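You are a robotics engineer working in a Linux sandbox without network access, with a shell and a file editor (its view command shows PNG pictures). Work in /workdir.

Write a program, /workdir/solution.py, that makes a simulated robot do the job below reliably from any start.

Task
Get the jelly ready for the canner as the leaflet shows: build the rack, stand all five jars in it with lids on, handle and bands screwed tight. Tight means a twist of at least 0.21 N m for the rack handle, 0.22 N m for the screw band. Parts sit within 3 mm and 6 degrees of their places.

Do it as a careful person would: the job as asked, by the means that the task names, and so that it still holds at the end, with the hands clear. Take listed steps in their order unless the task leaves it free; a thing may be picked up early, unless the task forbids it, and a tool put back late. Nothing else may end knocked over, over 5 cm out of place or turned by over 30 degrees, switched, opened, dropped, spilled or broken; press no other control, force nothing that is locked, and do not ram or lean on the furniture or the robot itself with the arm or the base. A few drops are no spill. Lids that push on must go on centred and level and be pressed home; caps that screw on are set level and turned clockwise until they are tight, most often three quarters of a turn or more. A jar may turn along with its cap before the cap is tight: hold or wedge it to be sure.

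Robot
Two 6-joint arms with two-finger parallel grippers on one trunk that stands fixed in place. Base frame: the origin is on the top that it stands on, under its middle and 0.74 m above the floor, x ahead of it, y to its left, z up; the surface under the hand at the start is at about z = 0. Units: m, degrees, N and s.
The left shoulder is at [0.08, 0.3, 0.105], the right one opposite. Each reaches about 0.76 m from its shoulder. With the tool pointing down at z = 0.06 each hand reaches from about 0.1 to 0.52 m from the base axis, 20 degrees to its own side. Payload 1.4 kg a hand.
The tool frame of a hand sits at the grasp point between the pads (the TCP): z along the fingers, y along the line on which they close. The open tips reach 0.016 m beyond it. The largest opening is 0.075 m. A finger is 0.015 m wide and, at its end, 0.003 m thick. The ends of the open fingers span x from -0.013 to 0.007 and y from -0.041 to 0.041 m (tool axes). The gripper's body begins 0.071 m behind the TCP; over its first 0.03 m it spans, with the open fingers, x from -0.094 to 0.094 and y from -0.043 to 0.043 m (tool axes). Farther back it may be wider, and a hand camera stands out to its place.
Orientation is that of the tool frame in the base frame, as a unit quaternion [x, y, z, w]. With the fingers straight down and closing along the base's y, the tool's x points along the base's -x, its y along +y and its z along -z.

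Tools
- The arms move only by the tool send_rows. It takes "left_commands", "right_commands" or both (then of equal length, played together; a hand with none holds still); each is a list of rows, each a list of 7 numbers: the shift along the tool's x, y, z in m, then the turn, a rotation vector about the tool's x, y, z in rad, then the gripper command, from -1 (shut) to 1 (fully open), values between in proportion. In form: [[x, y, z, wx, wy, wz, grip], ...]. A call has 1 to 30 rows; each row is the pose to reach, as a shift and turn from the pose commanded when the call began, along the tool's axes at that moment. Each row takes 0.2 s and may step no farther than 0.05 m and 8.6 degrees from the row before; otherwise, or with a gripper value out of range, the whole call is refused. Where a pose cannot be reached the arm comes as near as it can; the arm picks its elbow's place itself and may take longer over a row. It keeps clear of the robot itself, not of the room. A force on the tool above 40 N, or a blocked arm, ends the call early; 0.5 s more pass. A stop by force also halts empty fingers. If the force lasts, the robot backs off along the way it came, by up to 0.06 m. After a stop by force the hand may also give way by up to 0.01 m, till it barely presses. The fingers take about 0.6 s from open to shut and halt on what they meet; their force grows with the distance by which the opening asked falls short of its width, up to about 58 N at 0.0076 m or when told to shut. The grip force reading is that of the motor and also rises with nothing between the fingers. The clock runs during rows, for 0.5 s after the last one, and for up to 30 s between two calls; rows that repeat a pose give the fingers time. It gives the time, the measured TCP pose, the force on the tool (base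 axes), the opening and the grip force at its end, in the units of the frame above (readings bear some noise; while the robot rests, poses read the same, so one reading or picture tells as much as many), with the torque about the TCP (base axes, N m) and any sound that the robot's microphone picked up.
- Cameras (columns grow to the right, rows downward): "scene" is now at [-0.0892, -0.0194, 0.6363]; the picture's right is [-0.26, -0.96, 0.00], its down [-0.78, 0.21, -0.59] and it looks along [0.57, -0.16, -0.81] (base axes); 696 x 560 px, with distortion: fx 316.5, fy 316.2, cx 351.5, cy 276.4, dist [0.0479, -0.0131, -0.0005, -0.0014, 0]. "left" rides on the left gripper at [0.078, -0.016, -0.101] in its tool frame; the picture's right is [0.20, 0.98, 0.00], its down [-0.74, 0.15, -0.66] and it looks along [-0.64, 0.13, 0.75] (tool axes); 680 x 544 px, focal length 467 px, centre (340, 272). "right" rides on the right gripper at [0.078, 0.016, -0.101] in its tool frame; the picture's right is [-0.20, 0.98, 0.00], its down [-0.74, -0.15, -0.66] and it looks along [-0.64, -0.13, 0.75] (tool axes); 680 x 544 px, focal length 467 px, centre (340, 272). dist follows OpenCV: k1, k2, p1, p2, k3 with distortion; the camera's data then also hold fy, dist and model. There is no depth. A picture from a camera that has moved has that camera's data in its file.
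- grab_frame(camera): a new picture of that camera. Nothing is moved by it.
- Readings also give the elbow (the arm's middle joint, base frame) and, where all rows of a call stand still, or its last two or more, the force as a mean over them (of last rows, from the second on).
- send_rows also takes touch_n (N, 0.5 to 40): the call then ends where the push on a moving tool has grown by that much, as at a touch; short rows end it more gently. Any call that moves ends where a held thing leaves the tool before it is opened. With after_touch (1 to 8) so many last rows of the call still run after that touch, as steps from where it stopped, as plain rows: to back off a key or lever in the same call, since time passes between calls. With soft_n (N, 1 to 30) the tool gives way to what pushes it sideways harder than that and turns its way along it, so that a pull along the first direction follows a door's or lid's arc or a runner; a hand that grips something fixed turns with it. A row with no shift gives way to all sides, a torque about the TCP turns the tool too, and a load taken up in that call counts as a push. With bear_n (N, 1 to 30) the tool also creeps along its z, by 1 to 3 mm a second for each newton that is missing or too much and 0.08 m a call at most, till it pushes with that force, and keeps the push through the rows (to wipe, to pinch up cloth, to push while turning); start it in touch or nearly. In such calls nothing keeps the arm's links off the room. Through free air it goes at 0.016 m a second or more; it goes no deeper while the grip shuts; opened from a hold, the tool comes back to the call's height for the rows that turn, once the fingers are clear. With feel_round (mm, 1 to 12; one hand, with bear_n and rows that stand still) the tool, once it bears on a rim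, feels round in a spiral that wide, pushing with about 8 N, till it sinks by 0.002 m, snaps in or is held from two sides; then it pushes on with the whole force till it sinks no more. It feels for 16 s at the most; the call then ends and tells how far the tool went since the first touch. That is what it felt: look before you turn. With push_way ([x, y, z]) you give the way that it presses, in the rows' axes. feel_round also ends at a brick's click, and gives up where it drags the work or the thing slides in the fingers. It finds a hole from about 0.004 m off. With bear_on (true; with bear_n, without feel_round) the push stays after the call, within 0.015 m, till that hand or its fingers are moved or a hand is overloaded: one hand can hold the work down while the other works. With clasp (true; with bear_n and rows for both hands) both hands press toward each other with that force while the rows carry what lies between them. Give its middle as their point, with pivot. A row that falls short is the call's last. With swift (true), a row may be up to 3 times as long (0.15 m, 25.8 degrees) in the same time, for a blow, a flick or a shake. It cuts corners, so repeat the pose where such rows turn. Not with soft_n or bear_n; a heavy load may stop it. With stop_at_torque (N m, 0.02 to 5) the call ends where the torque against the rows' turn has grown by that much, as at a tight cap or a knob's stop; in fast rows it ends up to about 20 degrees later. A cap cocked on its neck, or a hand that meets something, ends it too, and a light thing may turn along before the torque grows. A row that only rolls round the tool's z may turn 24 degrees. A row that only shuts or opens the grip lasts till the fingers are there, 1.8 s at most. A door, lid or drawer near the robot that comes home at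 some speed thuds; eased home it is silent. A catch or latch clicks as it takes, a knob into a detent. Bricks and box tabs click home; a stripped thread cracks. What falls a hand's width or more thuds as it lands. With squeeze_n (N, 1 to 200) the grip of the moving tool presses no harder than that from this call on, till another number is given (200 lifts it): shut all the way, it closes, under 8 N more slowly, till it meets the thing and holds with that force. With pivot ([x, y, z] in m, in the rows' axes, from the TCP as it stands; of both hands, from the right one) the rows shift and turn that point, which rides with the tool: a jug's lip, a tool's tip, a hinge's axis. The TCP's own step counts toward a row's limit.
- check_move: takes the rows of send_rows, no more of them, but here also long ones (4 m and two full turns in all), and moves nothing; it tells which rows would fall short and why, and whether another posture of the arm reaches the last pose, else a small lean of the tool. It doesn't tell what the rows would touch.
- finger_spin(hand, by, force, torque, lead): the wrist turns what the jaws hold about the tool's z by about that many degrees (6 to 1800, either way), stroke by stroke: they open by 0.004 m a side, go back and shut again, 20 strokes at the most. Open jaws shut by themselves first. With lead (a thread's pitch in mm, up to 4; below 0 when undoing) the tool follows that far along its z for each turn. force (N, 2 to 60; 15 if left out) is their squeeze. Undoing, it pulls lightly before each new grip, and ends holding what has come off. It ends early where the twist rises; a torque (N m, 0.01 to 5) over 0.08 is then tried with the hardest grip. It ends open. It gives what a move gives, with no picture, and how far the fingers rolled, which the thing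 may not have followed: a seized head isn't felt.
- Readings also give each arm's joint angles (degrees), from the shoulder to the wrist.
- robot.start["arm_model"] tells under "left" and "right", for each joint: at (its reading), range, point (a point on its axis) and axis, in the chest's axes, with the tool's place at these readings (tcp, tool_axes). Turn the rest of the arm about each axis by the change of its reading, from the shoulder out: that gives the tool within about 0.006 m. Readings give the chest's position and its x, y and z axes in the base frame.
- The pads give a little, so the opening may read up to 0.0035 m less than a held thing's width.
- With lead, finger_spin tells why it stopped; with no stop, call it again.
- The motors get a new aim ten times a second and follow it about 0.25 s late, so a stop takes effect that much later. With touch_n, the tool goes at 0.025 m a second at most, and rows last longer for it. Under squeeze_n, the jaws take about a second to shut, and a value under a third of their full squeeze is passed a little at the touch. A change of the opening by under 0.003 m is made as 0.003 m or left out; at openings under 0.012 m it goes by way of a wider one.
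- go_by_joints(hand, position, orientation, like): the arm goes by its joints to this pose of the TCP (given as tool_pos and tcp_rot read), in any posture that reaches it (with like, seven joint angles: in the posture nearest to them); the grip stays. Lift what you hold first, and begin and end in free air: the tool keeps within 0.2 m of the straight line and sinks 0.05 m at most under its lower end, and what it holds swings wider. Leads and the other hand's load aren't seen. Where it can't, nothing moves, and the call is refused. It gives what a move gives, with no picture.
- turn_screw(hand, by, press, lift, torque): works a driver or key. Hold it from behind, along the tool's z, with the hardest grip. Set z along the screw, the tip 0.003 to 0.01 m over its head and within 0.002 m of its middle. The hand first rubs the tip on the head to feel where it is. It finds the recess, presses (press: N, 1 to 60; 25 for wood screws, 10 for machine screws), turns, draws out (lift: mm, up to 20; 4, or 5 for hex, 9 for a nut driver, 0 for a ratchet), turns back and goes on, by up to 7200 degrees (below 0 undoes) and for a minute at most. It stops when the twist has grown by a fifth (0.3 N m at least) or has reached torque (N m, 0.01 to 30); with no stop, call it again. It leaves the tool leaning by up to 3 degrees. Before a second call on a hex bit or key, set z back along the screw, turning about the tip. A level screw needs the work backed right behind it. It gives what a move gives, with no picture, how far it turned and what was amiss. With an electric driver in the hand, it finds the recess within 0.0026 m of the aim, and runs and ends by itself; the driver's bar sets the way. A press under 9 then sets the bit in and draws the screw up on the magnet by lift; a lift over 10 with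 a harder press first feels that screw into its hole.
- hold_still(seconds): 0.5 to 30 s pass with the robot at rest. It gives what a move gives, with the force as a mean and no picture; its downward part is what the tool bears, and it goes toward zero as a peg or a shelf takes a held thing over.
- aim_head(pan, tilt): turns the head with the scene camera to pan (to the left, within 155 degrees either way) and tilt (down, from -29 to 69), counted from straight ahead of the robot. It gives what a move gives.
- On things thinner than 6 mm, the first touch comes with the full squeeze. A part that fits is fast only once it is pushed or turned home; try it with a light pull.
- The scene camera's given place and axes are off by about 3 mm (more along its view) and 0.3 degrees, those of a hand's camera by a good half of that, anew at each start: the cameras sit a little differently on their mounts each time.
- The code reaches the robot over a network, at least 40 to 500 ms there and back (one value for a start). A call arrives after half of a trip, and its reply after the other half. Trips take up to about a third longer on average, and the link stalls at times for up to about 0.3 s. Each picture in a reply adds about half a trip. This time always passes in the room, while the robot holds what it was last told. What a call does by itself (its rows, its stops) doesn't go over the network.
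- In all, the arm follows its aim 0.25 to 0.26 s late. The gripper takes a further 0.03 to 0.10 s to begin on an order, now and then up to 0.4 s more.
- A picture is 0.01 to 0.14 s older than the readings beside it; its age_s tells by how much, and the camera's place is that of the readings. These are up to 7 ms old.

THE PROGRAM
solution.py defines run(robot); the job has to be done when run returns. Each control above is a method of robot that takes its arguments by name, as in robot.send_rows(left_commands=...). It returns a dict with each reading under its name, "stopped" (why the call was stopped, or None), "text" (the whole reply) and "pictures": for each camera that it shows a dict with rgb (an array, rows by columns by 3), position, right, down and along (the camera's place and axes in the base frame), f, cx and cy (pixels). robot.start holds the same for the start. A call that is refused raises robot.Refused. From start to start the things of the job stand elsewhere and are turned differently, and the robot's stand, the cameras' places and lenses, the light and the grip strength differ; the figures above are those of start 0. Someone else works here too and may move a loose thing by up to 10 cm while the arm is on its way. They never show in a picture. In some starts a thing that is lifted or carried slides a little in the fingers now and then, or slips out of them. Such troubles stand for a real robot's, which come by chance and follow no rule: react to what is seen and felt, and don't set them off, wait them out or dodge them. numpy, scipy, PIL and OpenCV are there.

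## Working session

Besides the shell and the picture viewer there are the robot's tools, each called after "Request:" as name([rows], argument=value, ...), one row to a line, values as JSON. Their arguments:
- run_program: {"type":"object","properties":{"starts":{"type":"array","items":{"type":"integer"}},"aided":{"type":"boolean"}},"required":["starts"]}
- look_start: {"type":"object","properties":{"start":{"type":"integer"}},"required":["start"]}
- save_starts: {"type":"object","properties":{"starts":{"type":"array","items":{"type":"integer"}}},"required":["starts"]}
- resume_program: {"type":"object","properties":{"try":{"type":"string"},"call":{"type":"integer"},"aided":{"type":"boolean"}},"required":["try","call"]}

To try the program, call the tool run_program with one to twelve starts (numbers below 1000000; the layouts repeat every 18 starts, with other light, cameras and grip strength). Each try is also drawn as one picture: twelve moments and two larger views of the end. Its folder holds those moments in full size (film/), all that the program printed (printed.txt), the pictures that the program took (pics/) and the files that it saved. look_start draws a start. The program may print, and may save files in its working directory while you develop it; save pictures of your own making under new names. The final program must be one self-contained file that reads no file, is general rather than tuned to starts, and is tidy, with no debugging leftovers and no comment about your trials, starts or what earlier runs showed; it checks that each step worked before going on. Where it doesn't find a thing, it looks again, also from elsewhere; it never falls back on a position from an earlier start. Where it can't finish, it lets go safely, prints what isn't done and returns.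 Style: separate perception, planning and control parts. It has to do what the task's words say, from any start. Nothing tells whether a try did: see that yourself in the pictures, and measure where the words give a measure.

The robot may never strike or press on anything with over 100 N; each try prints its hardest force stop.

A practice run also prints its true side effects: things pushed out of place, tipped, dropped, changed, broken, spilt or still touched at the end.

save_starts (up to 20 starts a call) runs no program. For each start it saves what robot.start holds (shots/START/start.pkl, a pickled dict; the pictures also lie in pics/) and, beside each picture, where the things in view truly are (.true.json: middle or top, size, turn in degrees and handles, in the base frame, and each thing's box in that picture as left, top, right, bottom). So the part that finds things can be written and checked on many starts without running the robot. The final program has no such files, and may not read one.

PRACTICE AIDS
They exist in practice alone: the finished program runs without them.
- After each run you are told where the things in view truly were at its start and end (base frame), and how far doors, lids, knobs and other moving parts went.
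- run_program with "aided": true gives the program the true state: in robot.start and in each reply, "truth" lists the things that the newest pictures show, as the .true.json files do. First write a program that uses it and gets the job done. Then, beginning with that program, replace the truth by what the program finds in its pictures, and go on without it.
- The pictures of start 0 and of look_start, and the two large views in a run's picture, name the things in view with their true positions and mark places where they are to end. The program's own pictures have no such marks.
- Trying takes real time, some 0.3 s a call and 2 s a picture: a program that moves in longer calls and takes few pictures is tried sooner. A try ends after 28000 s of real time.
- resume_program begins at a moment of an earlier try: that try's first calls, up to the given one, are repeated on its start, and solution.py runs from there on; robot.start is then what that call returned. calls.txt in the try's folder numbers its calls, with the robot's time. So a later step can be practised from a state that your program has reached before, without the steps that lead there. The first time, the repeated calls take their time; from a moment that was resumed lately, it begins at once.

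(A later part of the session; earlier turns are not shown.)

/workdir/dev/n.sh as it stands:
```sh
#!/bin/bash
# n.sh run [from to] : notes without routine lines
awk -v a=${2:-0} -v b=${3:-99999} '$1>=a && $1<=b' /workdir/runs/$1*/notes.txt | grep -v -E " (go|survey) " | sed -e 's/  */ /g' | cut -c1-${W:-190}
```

View /workdir/tmp/out.png

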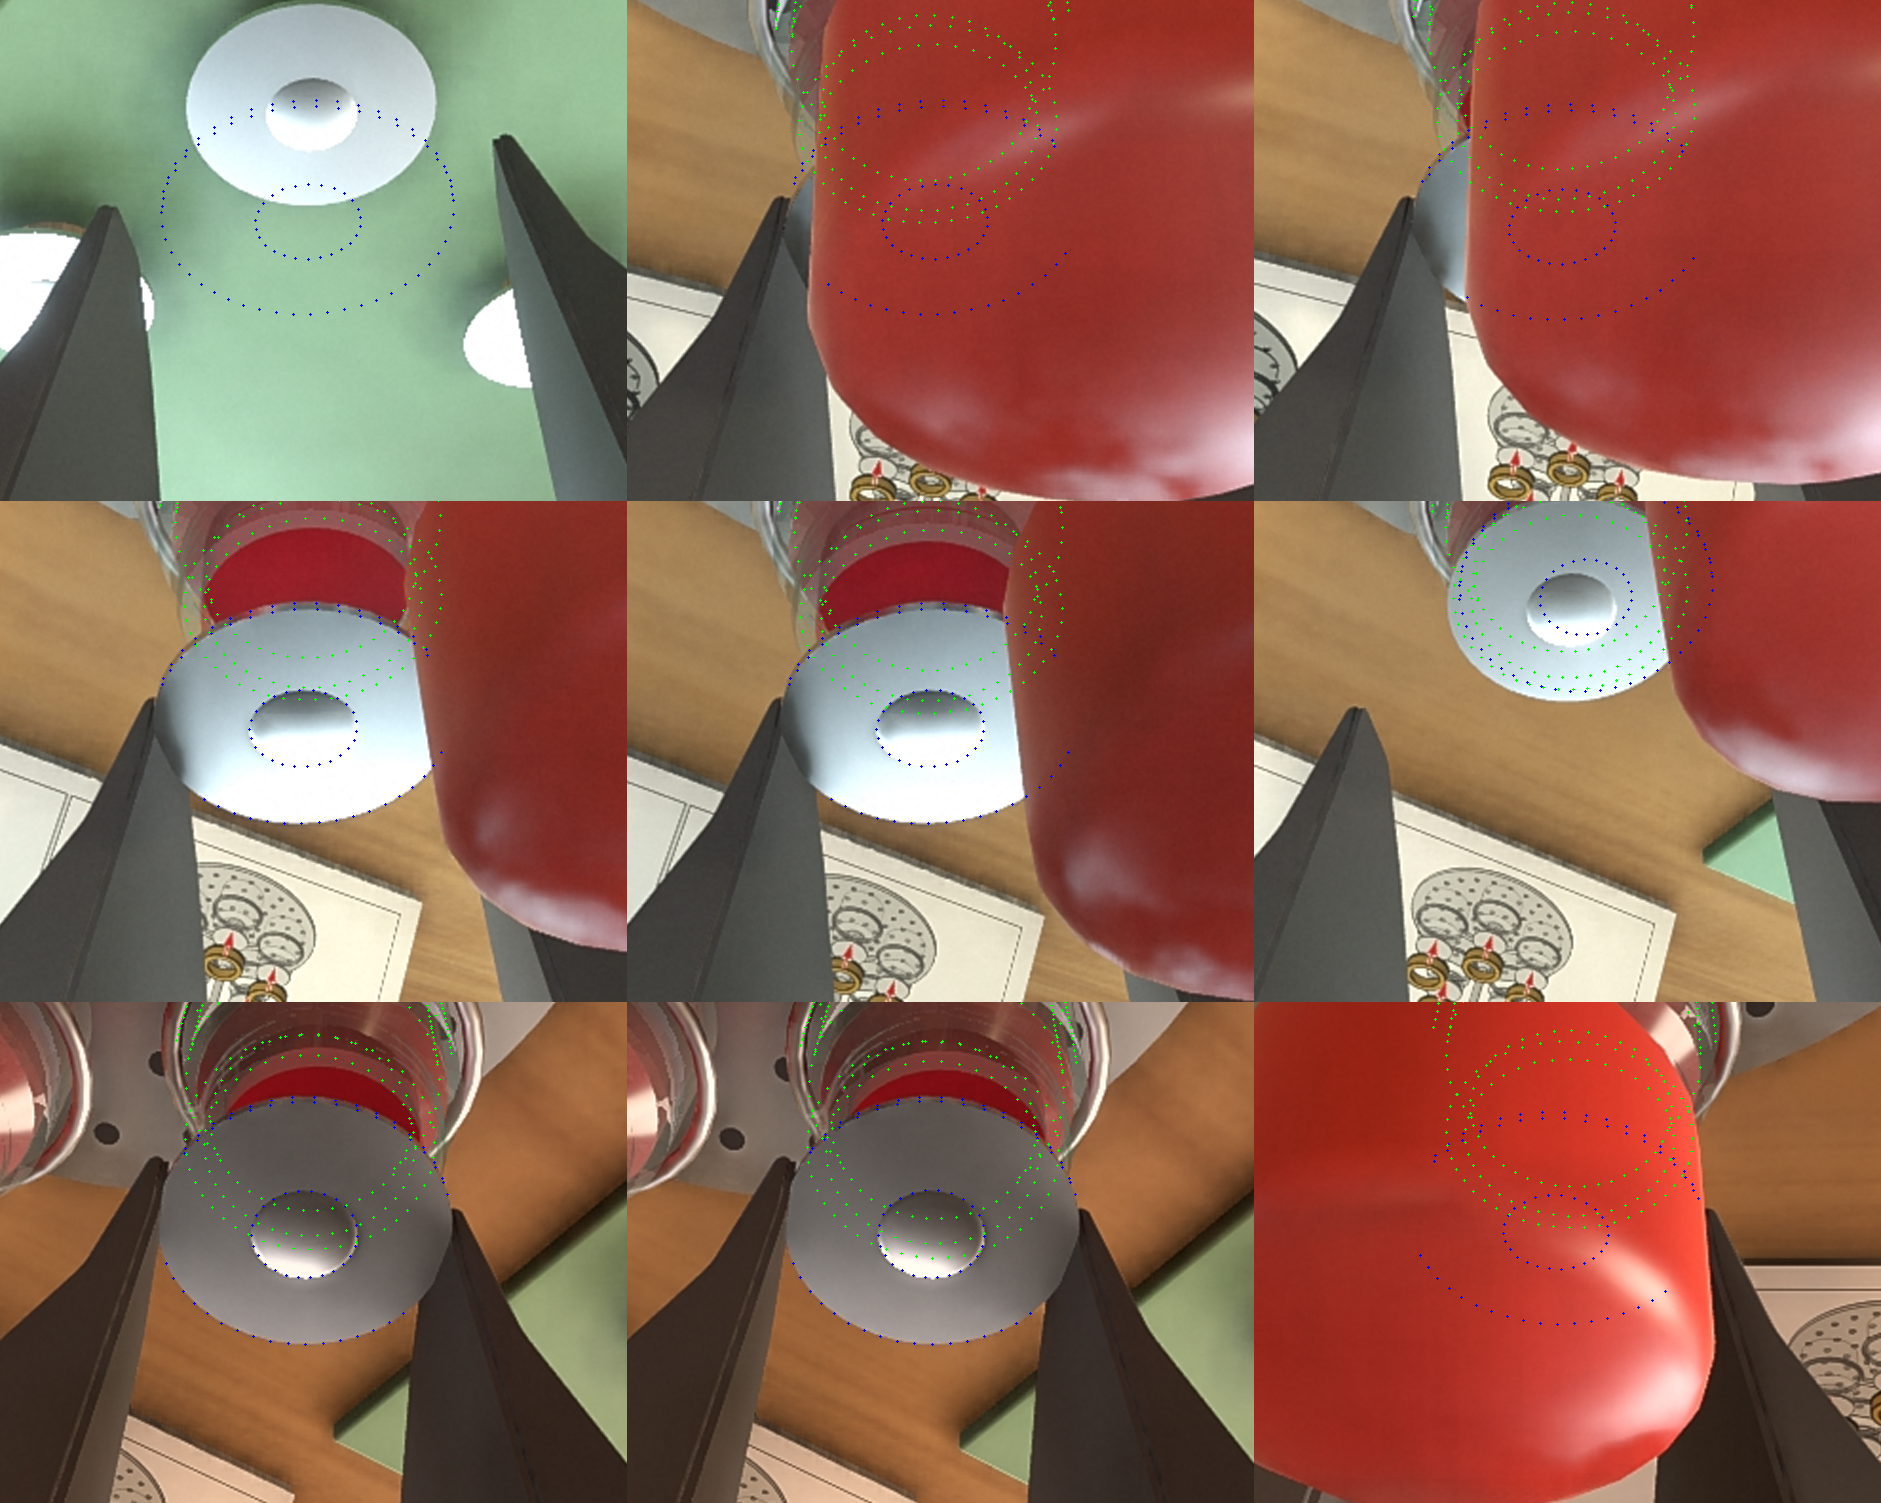

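```bash
cd /workdir; W=170 dev/n.sh 037_start1 1400 2400 | grep -v -E "in hand lid|racked fit|rack fit|trim|descend|at miss" | sed -e 's/force=.*torque=[^T]*//' | tail -62
```

```text
 1976 #1143 p192 SETBACK the right arm finds no free way go:1884 < tighten_band:2304 < persist:2353
 1998 #1148 p193 in hand jar fit=0.72 moved=(0.0 0.0 0.5|0.1 0.4 0.0)
 1998 #1148 p193 aim miss=(1.4 -1.3 0.0|0.6 0.7 -0.7)
 2024 #1166 p193 slid above=-0.06
 2036 #1172 p193 TURNING left deg=80.00 q=[-3.2 13.7 9.7 -23.4 -0.0 -106.7]
 2047 #1176 p194 shut width=48.90
 2050 #1177 p194 stroke deg=79.44 z=59.49 T[ban -150,+115 z8 y-176 t0] T[pla -32,-62 z0 y-160 t0]
 2059 #1183 p195 shut width=48.50
 2062 #1184 p195 stroke deg=79.25 z=58.22 T[ban -150,+116 z8 y-176 t0] T[pla -32,-61 z0 y-160 t0]
 2071 #1190 p196 shut width=48.30
 2074 #1191 p196 stroke deg=79.51 z=57.79 T[ban -151,+115 z8 y-176 t0] T[pla -33,-62 z0 y-160 t0]
 2083 #1197 p197 shut width=48.90
 2086 #1198 p197 stroke deg=79.37 z=57.72 T[ban -149,+116 z8 y-176 t0] T[pla -31,-61 z0 y-160 t0]
 2095 #1204 p198 shut width=48.30
 2098 #1205 p198 stroke deg=79.59 z=57.64 T[ban -149,+116 z8 y-176 t0] T[pla -31,-61 z0 y-160 t0]
 2107 #1211 p199 shut width=48.30
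 2111 #1212 p199 stroke deg=79.48 z=57.45 T[ban -148,+117 z8 y-176 t0] T[pla -30,-60 z0 y-160 t0]
 2119 #1218 p200 shut width=48.90
 2123 #1219 p200 stroke deg=79.45 z=57.95 T[ban -150,+118 z8 y-176 t0] T[pla -32,-59 z0 y-160 t0]
 2132 #1225 p201 shut width=48.10
 2135 #1226 p201 stroke deg=79.35 z=57.74 T[ban -150,+118 z8 y-176 t0] T[pla -32,-59 z0 y-160 t0]
 2144 #1232 p202 shut width=48.70
 2148 #1233 p202 stroke deg=79.67 z=57.51 T[ban -149,+118 z8 y-176 t0] T[pla -31,-59 z0 y-160 t0]
 2151 #1236 p202 LIFT left q=[0.7 24.8 -1.8 -18.4 8.9 -62.4] (174,37,195.6 t141)
 2156 #1239 p203 locate jar fit=0.66 (404,234,7.0 t1) moved=(3.7 -4.6 1.0|-0.3 -0.6 -0.0) T[jel -7,-0 z6 y106 t0]
 2158 #1241 p204 locate jar fit=0.66 (402,235,6.7 t0) moved=(-2.4 1.4 -0.3|0.4 0.1 0.0) T[jel -5,-1 z6 y106 t0]
 2162 #1243 p204 shut width=47.90
 2163 #1245 p205 follows fits=[0.44 0.45]
 2177 #1250 p206 in hand jar fit=0.79 moved=(-0.9 0.4 0.4|-0.5 -1.1 -0.1)
 2177 #1250 p206 SETBACK the right arm finds no free way go:1884 < tighten_band:2304 < persist:2353
 2194 #1254 p207 in hand jar fit=0.76 moved=(0.0 0.0 0.1|-0.1 0.1 -0.0)
 2194 #1254 p207 aim miss=(-0.8 1.1 -0.0|-0.0 -0.0 -0.3)
 2213 #1268 p207 slid above=-0.05
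 2227 #1275 p207 TURNING left deg=80.00 q=[-3.1 13.6 9.8 -23.4 0.0 -106.4]
 2237 #1279 p208 shut width=48.90
 2240 #1280 p208 stroke deg=79.54 z=59.39 T[ban -149,+116 z8 y-176 t0] T[pla -31,-61 z0 y-160 t0]
 2249 #1286 p209 shut width=47.70
 2253 #1287 p209 stroke deg=79.23 z=58.19 T[ban -150,+115 z8 y-176 t0] T[pla -32,-62 z0 y-160 t0]
 2262 #1293 p210 shut width=48.70
 2265 #1294 p210 stroke deg=79.43 z=57.79 T[ban -152,+116 z8 y-176 t0] T[pla -34,-61 z0 y-160 t0]
 2274 #1300 p211 shut width=48.70
 2277 #1301 p211 stroke deg=79.45 z=57.78 T[ban -151,+116 z8 y-176 t0] T[pla -33,-61 z0 y-160 t0]
 2286 #1307 p212 shut width=47.90
 2289 #1308 p212 stroke deg=79.54 z=57.88 T[ban -152,+117 z8 y-176 t0] T[pla -34,-60 z0 y-160 t0]
 2298 #1314 p213 shut width=48.90
 2301 #1315 p213 stroke deg=79.42 z=57.71 T[ban -154,+117 z8 y-176 t0] T[pla -36,-60 z0 y-160 t0]
 2309 #1321 p214 shut width=48.50
 2312 #1322 p214 stroke deg=79.55 z=57.50 T[ban -155,+117 z8 y-176 t0] T[pla -37,-60 z0 y-160 t0]
 2322 #1328 p215 shut width=48.10
 2325 #1329 p215 stroke deg=79.66 z=57.55 T[ban -155,+116 z8 y-176 t0] T[pla -37,-61 z0 y-160 t0]
 2334 #1335 p216 shut width=48.90
 2337 #1336 p216 stroke deg=79.72 z=57.37 T[ban -153,+118 z8 y-176 t0] T[pla -35,-59 z0 y-160 t0]
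 2341 #1339 p216 LIFT left q=[0.8 24.7 -1.7 -18.4 8.9 -62.1] (174,37,195.6 t141)
 2345 #1342 p217 locate jar fit=0.66 (409,233,6.7 t1) moved=(8.3 -6.7 0.7|-0.2 -1.2 -0.0) T[jel -6,+0 z6 y112 t0]
 2347 #1344 p218 locate jar fit=0.69 (407,234,7.2 t1) moved=(-1.9 1.4 0.5|0.7 -0.0 0.0) T[jel -5,-1 z6 y112 t0]
 2351 #1346 p218 shut width=48.10
 2353 #1348 p219 follows fits=[0.49 0.47]
 2361 #1351 p219 stopped stopped in row 11 (left hand): the held thing left the tool; the commanded pose is now the measured one 
 2362 #1352 p219 SETBACK the left arm was stopped: stopped in row 11 (left hand): the held thing left the tool; the commanded pose is now the measured one send:1725 < fol
 2370 #1354 p219 TURNING left deg=80.00 q=[-3.1 13.6 9.8 -23.4 0.0 -106.4]
 2382 #1359 p220 shut width=0.00
 2382 #1359 p220 SETBACK the fingers missed the band close_on:1910 < strokes:2069 < <genexpr>:2269 < run_down:2269 < tighten_band:2297 < persist:2353
```

```bash
cd /workdir; grep -n -B7 -A9 "left the tool; the commanded pose is now the measured one force" runs/037_start2/notes.txt | sed -e 's/  */ /g' | grep -v survey | cut -c1-170; echo; awk '$1>=329 && $1<=381' runs/037_start1/notes.txt | sed -e 's/  */ /g' | cut -c1-170;  awk '$1>=2345 && $1<=2362' runs/037_start1/notes.txt | sed -e 's/  */ /g' | cut -c1-220; grep -h "in hand" runs/037*/notes.txt | awk '{s=$0; sub(/.*moved=\(/,"",s); split(s,a,/[ |)]/); if (a[1]^2+a[3]^2>16 || a[5]^2>16) print}' | grep -v "lid fit=0.[0-3]" | cut -c1-110 | head -20
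```

```text
43- 148 #81 p24 go legs=[3, 37] (389,-420,88.5 t180)
44- 155 #84 p25 locate divider fit=0.76 (385,-418,9.0 t0) moved=(-4.1 2.1 1.0|-0.2 0.2 0.1) T[div +11,+2 z8 y-90 t0]
45- 155 #84 p25 go legs=[5] (385,-418,59.5 t180)
46- 157 #86 p26 locate divider fit=0.75 (386,-418,9.0 t0) moved=(0.4 -0.6 0.0|-0.3 0.2 -0.1) T[div +10,+2 z8 y-90 t0]
47- 159 #87 p26 at miss=(0.2 -0.4 -0.0|-0.1 0.3 -0.1)
48- 161 #88 p26 shut width=25.20
49- 162 #89 p26 go legs=[5, 36] (344,-130,89.5 t177)
50: 165 #90 p26 stopped stopped in row 4 (right hand): the held thing left the tool; the commanded pose is now the measured one force=[0.40 0.30 -0.40] torque=[0.00 -0.04
51- 166 #91 p26 SETBACK the right arm was stopped: stopped in row 4 (right hand): the held thing left the tool; the commanded pose is now the measured one send:1725 < fol
52- 168 #92 p26 go legs=[66] (-69,-620,205.3 t160)
53- 173 #94 p27 HOP divider right grip0 lean-0 from (391,-414,8.0 t0) to 0 (343,-130,32.0 t0) cost 0.7 q[-17 29 0 -29 0 -17]
54- 173 #94 p27 go legs=[66] (391,-414,88.5 t180)
55- 180 #96 p28 locate divider fit=0.76 (387,-413,9.2 t0) moved=(-3.7 1.2 1.2|-0.2 0.3 -0.8) T[div +11,+2 z8 y-90 t0]
56- 180 #96 p28 go legs=[4] (387,-413,59.7 t180)
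57- 182 #98 p29 locate divider fit=0.72 (388,-413,8.9 t0) moved=(0.9 0.3 -0.3|-0.3 0.2 -0.0) T[div +10,+2 z8 y-90 t0]
58- 185 #99 p29 at miss=(-0.3 0.6 0.6|0.0 -0.2 0.0)
59- 186 #100 p29 shut width=25.20

 329 #191 p40 HOP handle left grip0 lean75 from (150,184,16.0 t90) to None (235,-16,8.0 t0) cost 9.1 q[ 4 0 44 -33 10 -40]
 329 #191 p40 go legs=[184] (-69,-620,205.3 t160)
 352 #193 p40 go legs=[87] (232,266,76.9 t165)
 359 #195 p41 locate handle fit=0.66 (151,184,15.3 t89) moved=(0.2 0.2 -0.7|0.4 -0.4 -0.3) T[han -4,+1 z-13 y-47 t85]
 359 #195 p41 go legs=[5] (227,260,48.1 t166)
 361 #197 p42 locate handle fit=0.72 (152,184,14.8 t89) moved=(0.9 -0.8 -0.5|0.3 -0.3 0.3) T[han -5,+2 z-13 y-47 t85]
 363 #198 p42 at miss=(-0.8 0.1 -0.5|-0.1 0.5 -0.2)
 365 #199 p42 shut width=30.70
 367 #200 p42 go legs=[35] (233,-13,131.9 t101)
 369 #201 p42 stopped stopped in row 6 (left hand): the held thing left the tool; the commanded pose is now the measured one force=[1.5 2.5 -1.0] torque=[-0.06 -0.02 -0.0
 370 #202 p42 SETBACK the left arm was stopped: stopped in row 6 (left hand): the held thing left the tool; the commanded pose is now the measured one send:1725 < follow:
 372 #203 p42 go legs=[96] (-69,620,205.3 t160)
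 380 #206 p43 HOP handle left grip0 lean90 from (155,172,13.2 t89) to None (310,-16,8.0 t0) cost 13.1 q[-14 -6 45 -40 -1 -46]
 380 #206 p43 go legs=[95] (238,224,77.7 t179)
 2345 #1342 p217 locate jar fit=0.66 (409,233,6.7 t1) moved=(8.3 -6.7 0.7|-0.2 -1.2 -0.0) T[jel -6,+0 z6 y112 t0]
 2345 #1342 p217 go legs=[3] (412,239,104.4 t170)
 2347 #1344 p218 locate jar fit=0.69 (407,234,7.2 t1) moved=(-1.9 1.4 0.5|0.7 -0.0 0.0) T[jel -5,-1 z6 y112 t0]
 2349 #1345 p218 at miss=(-0.2 -0.4 -0.0|-0.1 0.1 0.1)
 2351 #1346 p218 shut width=48.10
 2353 #1348 p219 follows fits=[0.49 0.47]
 2356 #1349 p219 go legs=[12, 19, 34] (174,37,195.6 t141)
 2361 #1351 p219 stopped stopped in row 11 (left hand): the held thing left the tool; the commanded pose is now the measured one force=[1.10 1.20 1.40] torque=[-0.06 -0.08 0.02]
 2362 #1352 p219 SETBACK the left arm was stopped: stopped in row 11 (left hand): the held thing left the tool; the commanded pose is now the measured one send:1725 < follow:1746 < drive:1776 < go:1887 < tighten_band:230
  315 #178 p39 in hand handle fit=0.71 moved=(-0.3 0.9 -2.1|0.1 4.4 0.4)
  869 #482 p89 in hand jar fit=0.58 moved=(6.0 0.3 -3.1|-0.1 2.0 0.1)
  869 #482 p89 in hand jar fit=0.47 moved=(6.4 0.4 -7.4|-0.4 11.0 0.4)
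  872 #484 p90 in hand jar fit=0.55 moved=(0.0 0.0 5.1|0.1 -8.3 -0.1)
  872 #484 p90 in hand jar fit=0.45 moved=(6.5 0.3 3.8|-0.2 0.5 0.2)
  875 #486 p91 in hand jar fit=0.47 moved=(-6.5 -0.4 -0.1|0.3 -5.6 -0.3)
  875 #486 p91 in hand jar fit=0.61 moved=(-7.6 -0.3 0.7|0.3 -10.9 -0.3)
  253 #146 p36 in hand handle fit=0.60 moved=(-4.9 -3.4 1.6|2.1 -3.2 -0.7)
 1162 #683 p107 in hand jar fit=0.70 moved=(-2.6 0.1 -0.1|-0.1 -5.5 -0.0)
 1764 #1066 p154 in hand lid fit=0.93 moved=(-1.0 -0.4 -3.9|-0.1 -0.7 0.0)
 2088 #1229 p190 in hand lid fit=0.61 moved=(-3.8 -0.1 -2.9|-0.2 -0.5 0.1)
 3491 #1897 p355 in hand band fit=0.13 moved=(2.3 -0.1 1.5|0.0 -5.3 -0.0)
 3491 #1897 p355 in hand band fit=0.16 moved=(-10.6 0.0 -8.9|0.0 -18.2 -0.0)
 3668 #1988 p370 in hand band fit=0.28 moved=(-4.7 0.1 -4.0|-0.3 18.2 0.1)
 3728 #2019 p375 in hand band fit=0.16 moved=(-0.8 -0.1 -1.3|-0.0 4.5 0.0)
 3728 #2019 p375 in hand band fit=0.20 moved=(0.6 -0.1 -6.2|0.2 17.1 -0.1)
 3787 #2050 p380 in hand band fit=0.19 moved=(-3.2 0.1 -2.4|0.0 -6.2 -0.0)
 3787 #2050 p380 in hand band fit=0.25 moved=(-3.3 0.0 -4.7|-0.3 19.0 0.1)
  181 #89 p28 in hand divider fit=0.58 moved=(4.0 -0.2 0.4|-0.0 0.2 0.5)
  337 #187 p43 in hand handle fit=0.55 moved=(4.8 -2.1 -1.6|1.1 2.5 -0.2)
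```

```bash
cd /workdir; wc -l dev/src/*; cat dev/build.sh; cat dev/src/00_head* dev/src/10_kin*
```

```text
    15 dev/src/00_head.py
   157 dev/src/10_kin.py
   183 dev/src/20_view.py
   211 dev/src/21_fit.py
    38 dev/src/22_hand.py
   134 dev/src/23_parts.py
   104 dev/src/24_survey.py
   171 dev/src/25_world.py
   142 dev/src/26_close.py
   186 dev/src/30_room.py
   266 dev/src/31_plan.py
   243 dev/src/40_arm.py
   252 dev/src/41_hand.py
   286 dev/src/50_job.py
  2388 total
#!/bin/bash
# build.sh [final | extra.py]
cd /workdir/dev
if [ "$1" = final ]; then cat src/*.py | grep -v '#dev$' > ../solution.py; else cat src/*.py watch.py $1 > ../solution.py; fi
python3 -m py_compile ../solution.py && python3 -m pyflakes ../solution.py 2>/dev/null | head -20
import copy
import heapq
import itertools
from dataclasses import dataclass, replace
from functools import cache
from operator import itemgetter

import cv2
import numpy as np
from scipy.optimize import least_squares
from scipy.spatial import cKDTree
from scipy.spatial.transform import Rotation

first = itemgetter(0)

# ---------------------------------------------------------------------------
# Geometry and the arms' kinematics
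# ---------------------------------------------------------------------------

UP = np.array([0.0, 0.0, 1.0])
SIDES = ('left', 'right')
BASES = {'left': np.array([0.06, 0.3, 0.0]), 'right': np.array([0.06, -0.3, 0.0])}
TOOL_DOWN = np.diag([-1.0, 1.0, -1.0])
JOINT_AXES = np.array([[0, 0, 1], [0, 1, 0], [0, 1, 0], [0, 1, 0], [-1, 0, 0], [0, 0, -1]], float)
JOINT_POINTS = np.array([[0, 0, 0], [0.02, 0, 0.105], [0.02, 0, 0.369],
                         [0.265, 0, 0.429], [0.265, 0, 0.355], [0.265, 0, 0.355]])
FULL_OPENING = 0.075
HOME_TCP = np.array([0.221, 0, 0.1887])
JOINT_LOW = np.radians([-148, -88, -55, -178, -88, -118])
JOINT_HIGH = np.radians([148, 118, 85, -2, 88, 118])
LINK_MASSES = ((1, 1.47, (0.02, 0, 0.24)), (2, 1.0, (0.14, 0, 0.42)), (3, 0.47, (0.29, 0, 0.39)),
               (4, 0.4, (0.265, 0, 0.34)), (5, 0.75, (0.255, 0, 0.28)))


def opposite(side):
    return SIDES[side == 'left']


def unit(v):
    return np.asarray(v, float) / np.linalg.norm(v)


def distance(a, b):
    """The distance between two points as seen from above."""
    return np.hypot(a[0] - b[0], a[1] - b[1])


def wrap(angle):
    return (angle + np.pi) % (2 * np.pi) - np.pi


def bearing(v):
    return np.arctan2(v[1], v[0])


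def heading(angle):
    return np.array([np.cos(angle), np.sin(angle), 0.0])


def rot(vector):
    return cv2.Rodrigues(np.asarray(vector, float))[0]


def rotvec(matrix):
    return Rotation.from_matrix(matrix).as_rotvec()


def pose(turn=None, place=(0, 0, 0)):
    matrix = np.eye(4)
    if turn is not None:
        matrix[:3, :3] = turn
    matrix[:3, 3] = place
    return matrix


def inverse(frame):
    return pose(frame[:3, :3].T, -frame[:3, :3].T @ frame[:3, 3])


def apply(frame, points):
    return np.asarray(points, float) @ frame[:3, :3].T + frame[:3, 3]


def shifted(frame, shift):
    return pose(frame[:3, :3], frame[:3, 3] + shift)


def nudge(six):
    return pose(rot(six[3:6]), six[:3])


def gap(a, b):
    """Shift and turn, in base axes, that take frame a to frame b."""
    return np.r_[b[:3, 3] - a[:3, 3], rotvec(b[:3, :3] @ a[:3, :3].T)]


def blend(a, b, part):
    step = gap(a, b) * part
    return pose(rot(step[3:]) @ a[:3, :3], a[:3, 3] + step[:3])


def nearest_rotation(columns):
    u, _, v = np.linalg.svd(np.column_stack(columns))
    return u @ v


def link_frames(side, q):
    frame, frames = pose(place=BASES[side]), []
    for axis, point, angle in zip(JOINT_AXES, JOINT_POINTS, q):
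        turn = rot(axis * angle)
        frame = frame @ pose(turn, point - turn @ point)
        frames.append(frame)
    return frames


def forward(side, q):
    return link_frames(side, q)[-1] @ pose(TOOL_DOWN, HOME_TCP)


def joint_lines(frames):
    axes = np.array([f[:3, :3] @ axis for f, axis in zip(frames, JOINT_AXES)])
    points = np.array([apply(f, point) for f, point in zip(frames, JOINT_POINTS)])
    return axes, points


def jacobian(side, q):
    frames = link_frames(side, q)
    axes, points = joint_lines(frames)
    return np.vstack([np.cross(axes, apply(frames[-1], HOME_TCP) - points).T, axes.T])


def gravity_torques(q):
    frames = link_frames('left', q)
    axes, points = joint_lines(frames)
    torques = np.zeros(6)
    for link, mass, centre in LINK_MASSES:
        arm = apply(frames[link], centre) - points
        torques[:link + 1] += 9.81 * mass * (axes[:, 1] * arm[:, 0] - axes[:, 0] * arm[:, 1])[:link + 1]
    return torques


def solve_joints(side, tool):
    """The joint angles that give this tool pose, or None beyond the arm's length."""
    wrist = apply(tool, (-0.044, 0, -0.1663)) - BASES[side]
    swing = bearing(wrist)
    m = rot((0, 0, -swing)) @ tool[:3, :3] @ TOOL_DOWN
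    pitch = np.arctan2(m[0, 2], m[2, 2])
    out = np.hypot(wrist[0], wrist[1]) + 0.074 * np.sin(pitch) - 0.02
    high = wrist[2] + 0.074 * np.cos(pitch) - 0.105
    upper, fore = 0.264, np.hypot(0.245, 0.06)
    cosine = (out ** 2 + high ** 2 - upper ** 2 - fore ** 2) / (2 * upper * fore)
    if abs(cosine) > 1:
        return None
    bend = np.arccos(cosine)
    shoulder = np.arctan2(out, high) - np.arctan2(fore * np.sin(bend), upper + fore * cosine)
    elbow = bend - np.arctan2(0.245, 0.06)
    return np.array([swing, shoulder, elbow, pitch - shoulder - elbow,
                     np.arcsin(np.clip(m[1, 2], -1, 1)), -np.arctan2(m[1, 0], m[1, 1])])


def tool_pose(place, yaw, lean=0.0):
    """Fingers down with the camera looking along yaw, then tipped that way by lean."""
    return pose(rot((0, 0, yaw)) @ rot((0, -lean, 0)) @ TOOL_DOWN, place)


def camera_mount(side):
    s = 1 if side == 'right' else -1
    turn = nearest_rotation([(-0.203 * s, 0.9792, 0), (-0.7385, -0.1535 * s, -0.6567),
                             (-0.643, -0.133 * s, 0.7542)])
    return pose(turn, (0.0778, 0.0161 * s, -0.1013))
```

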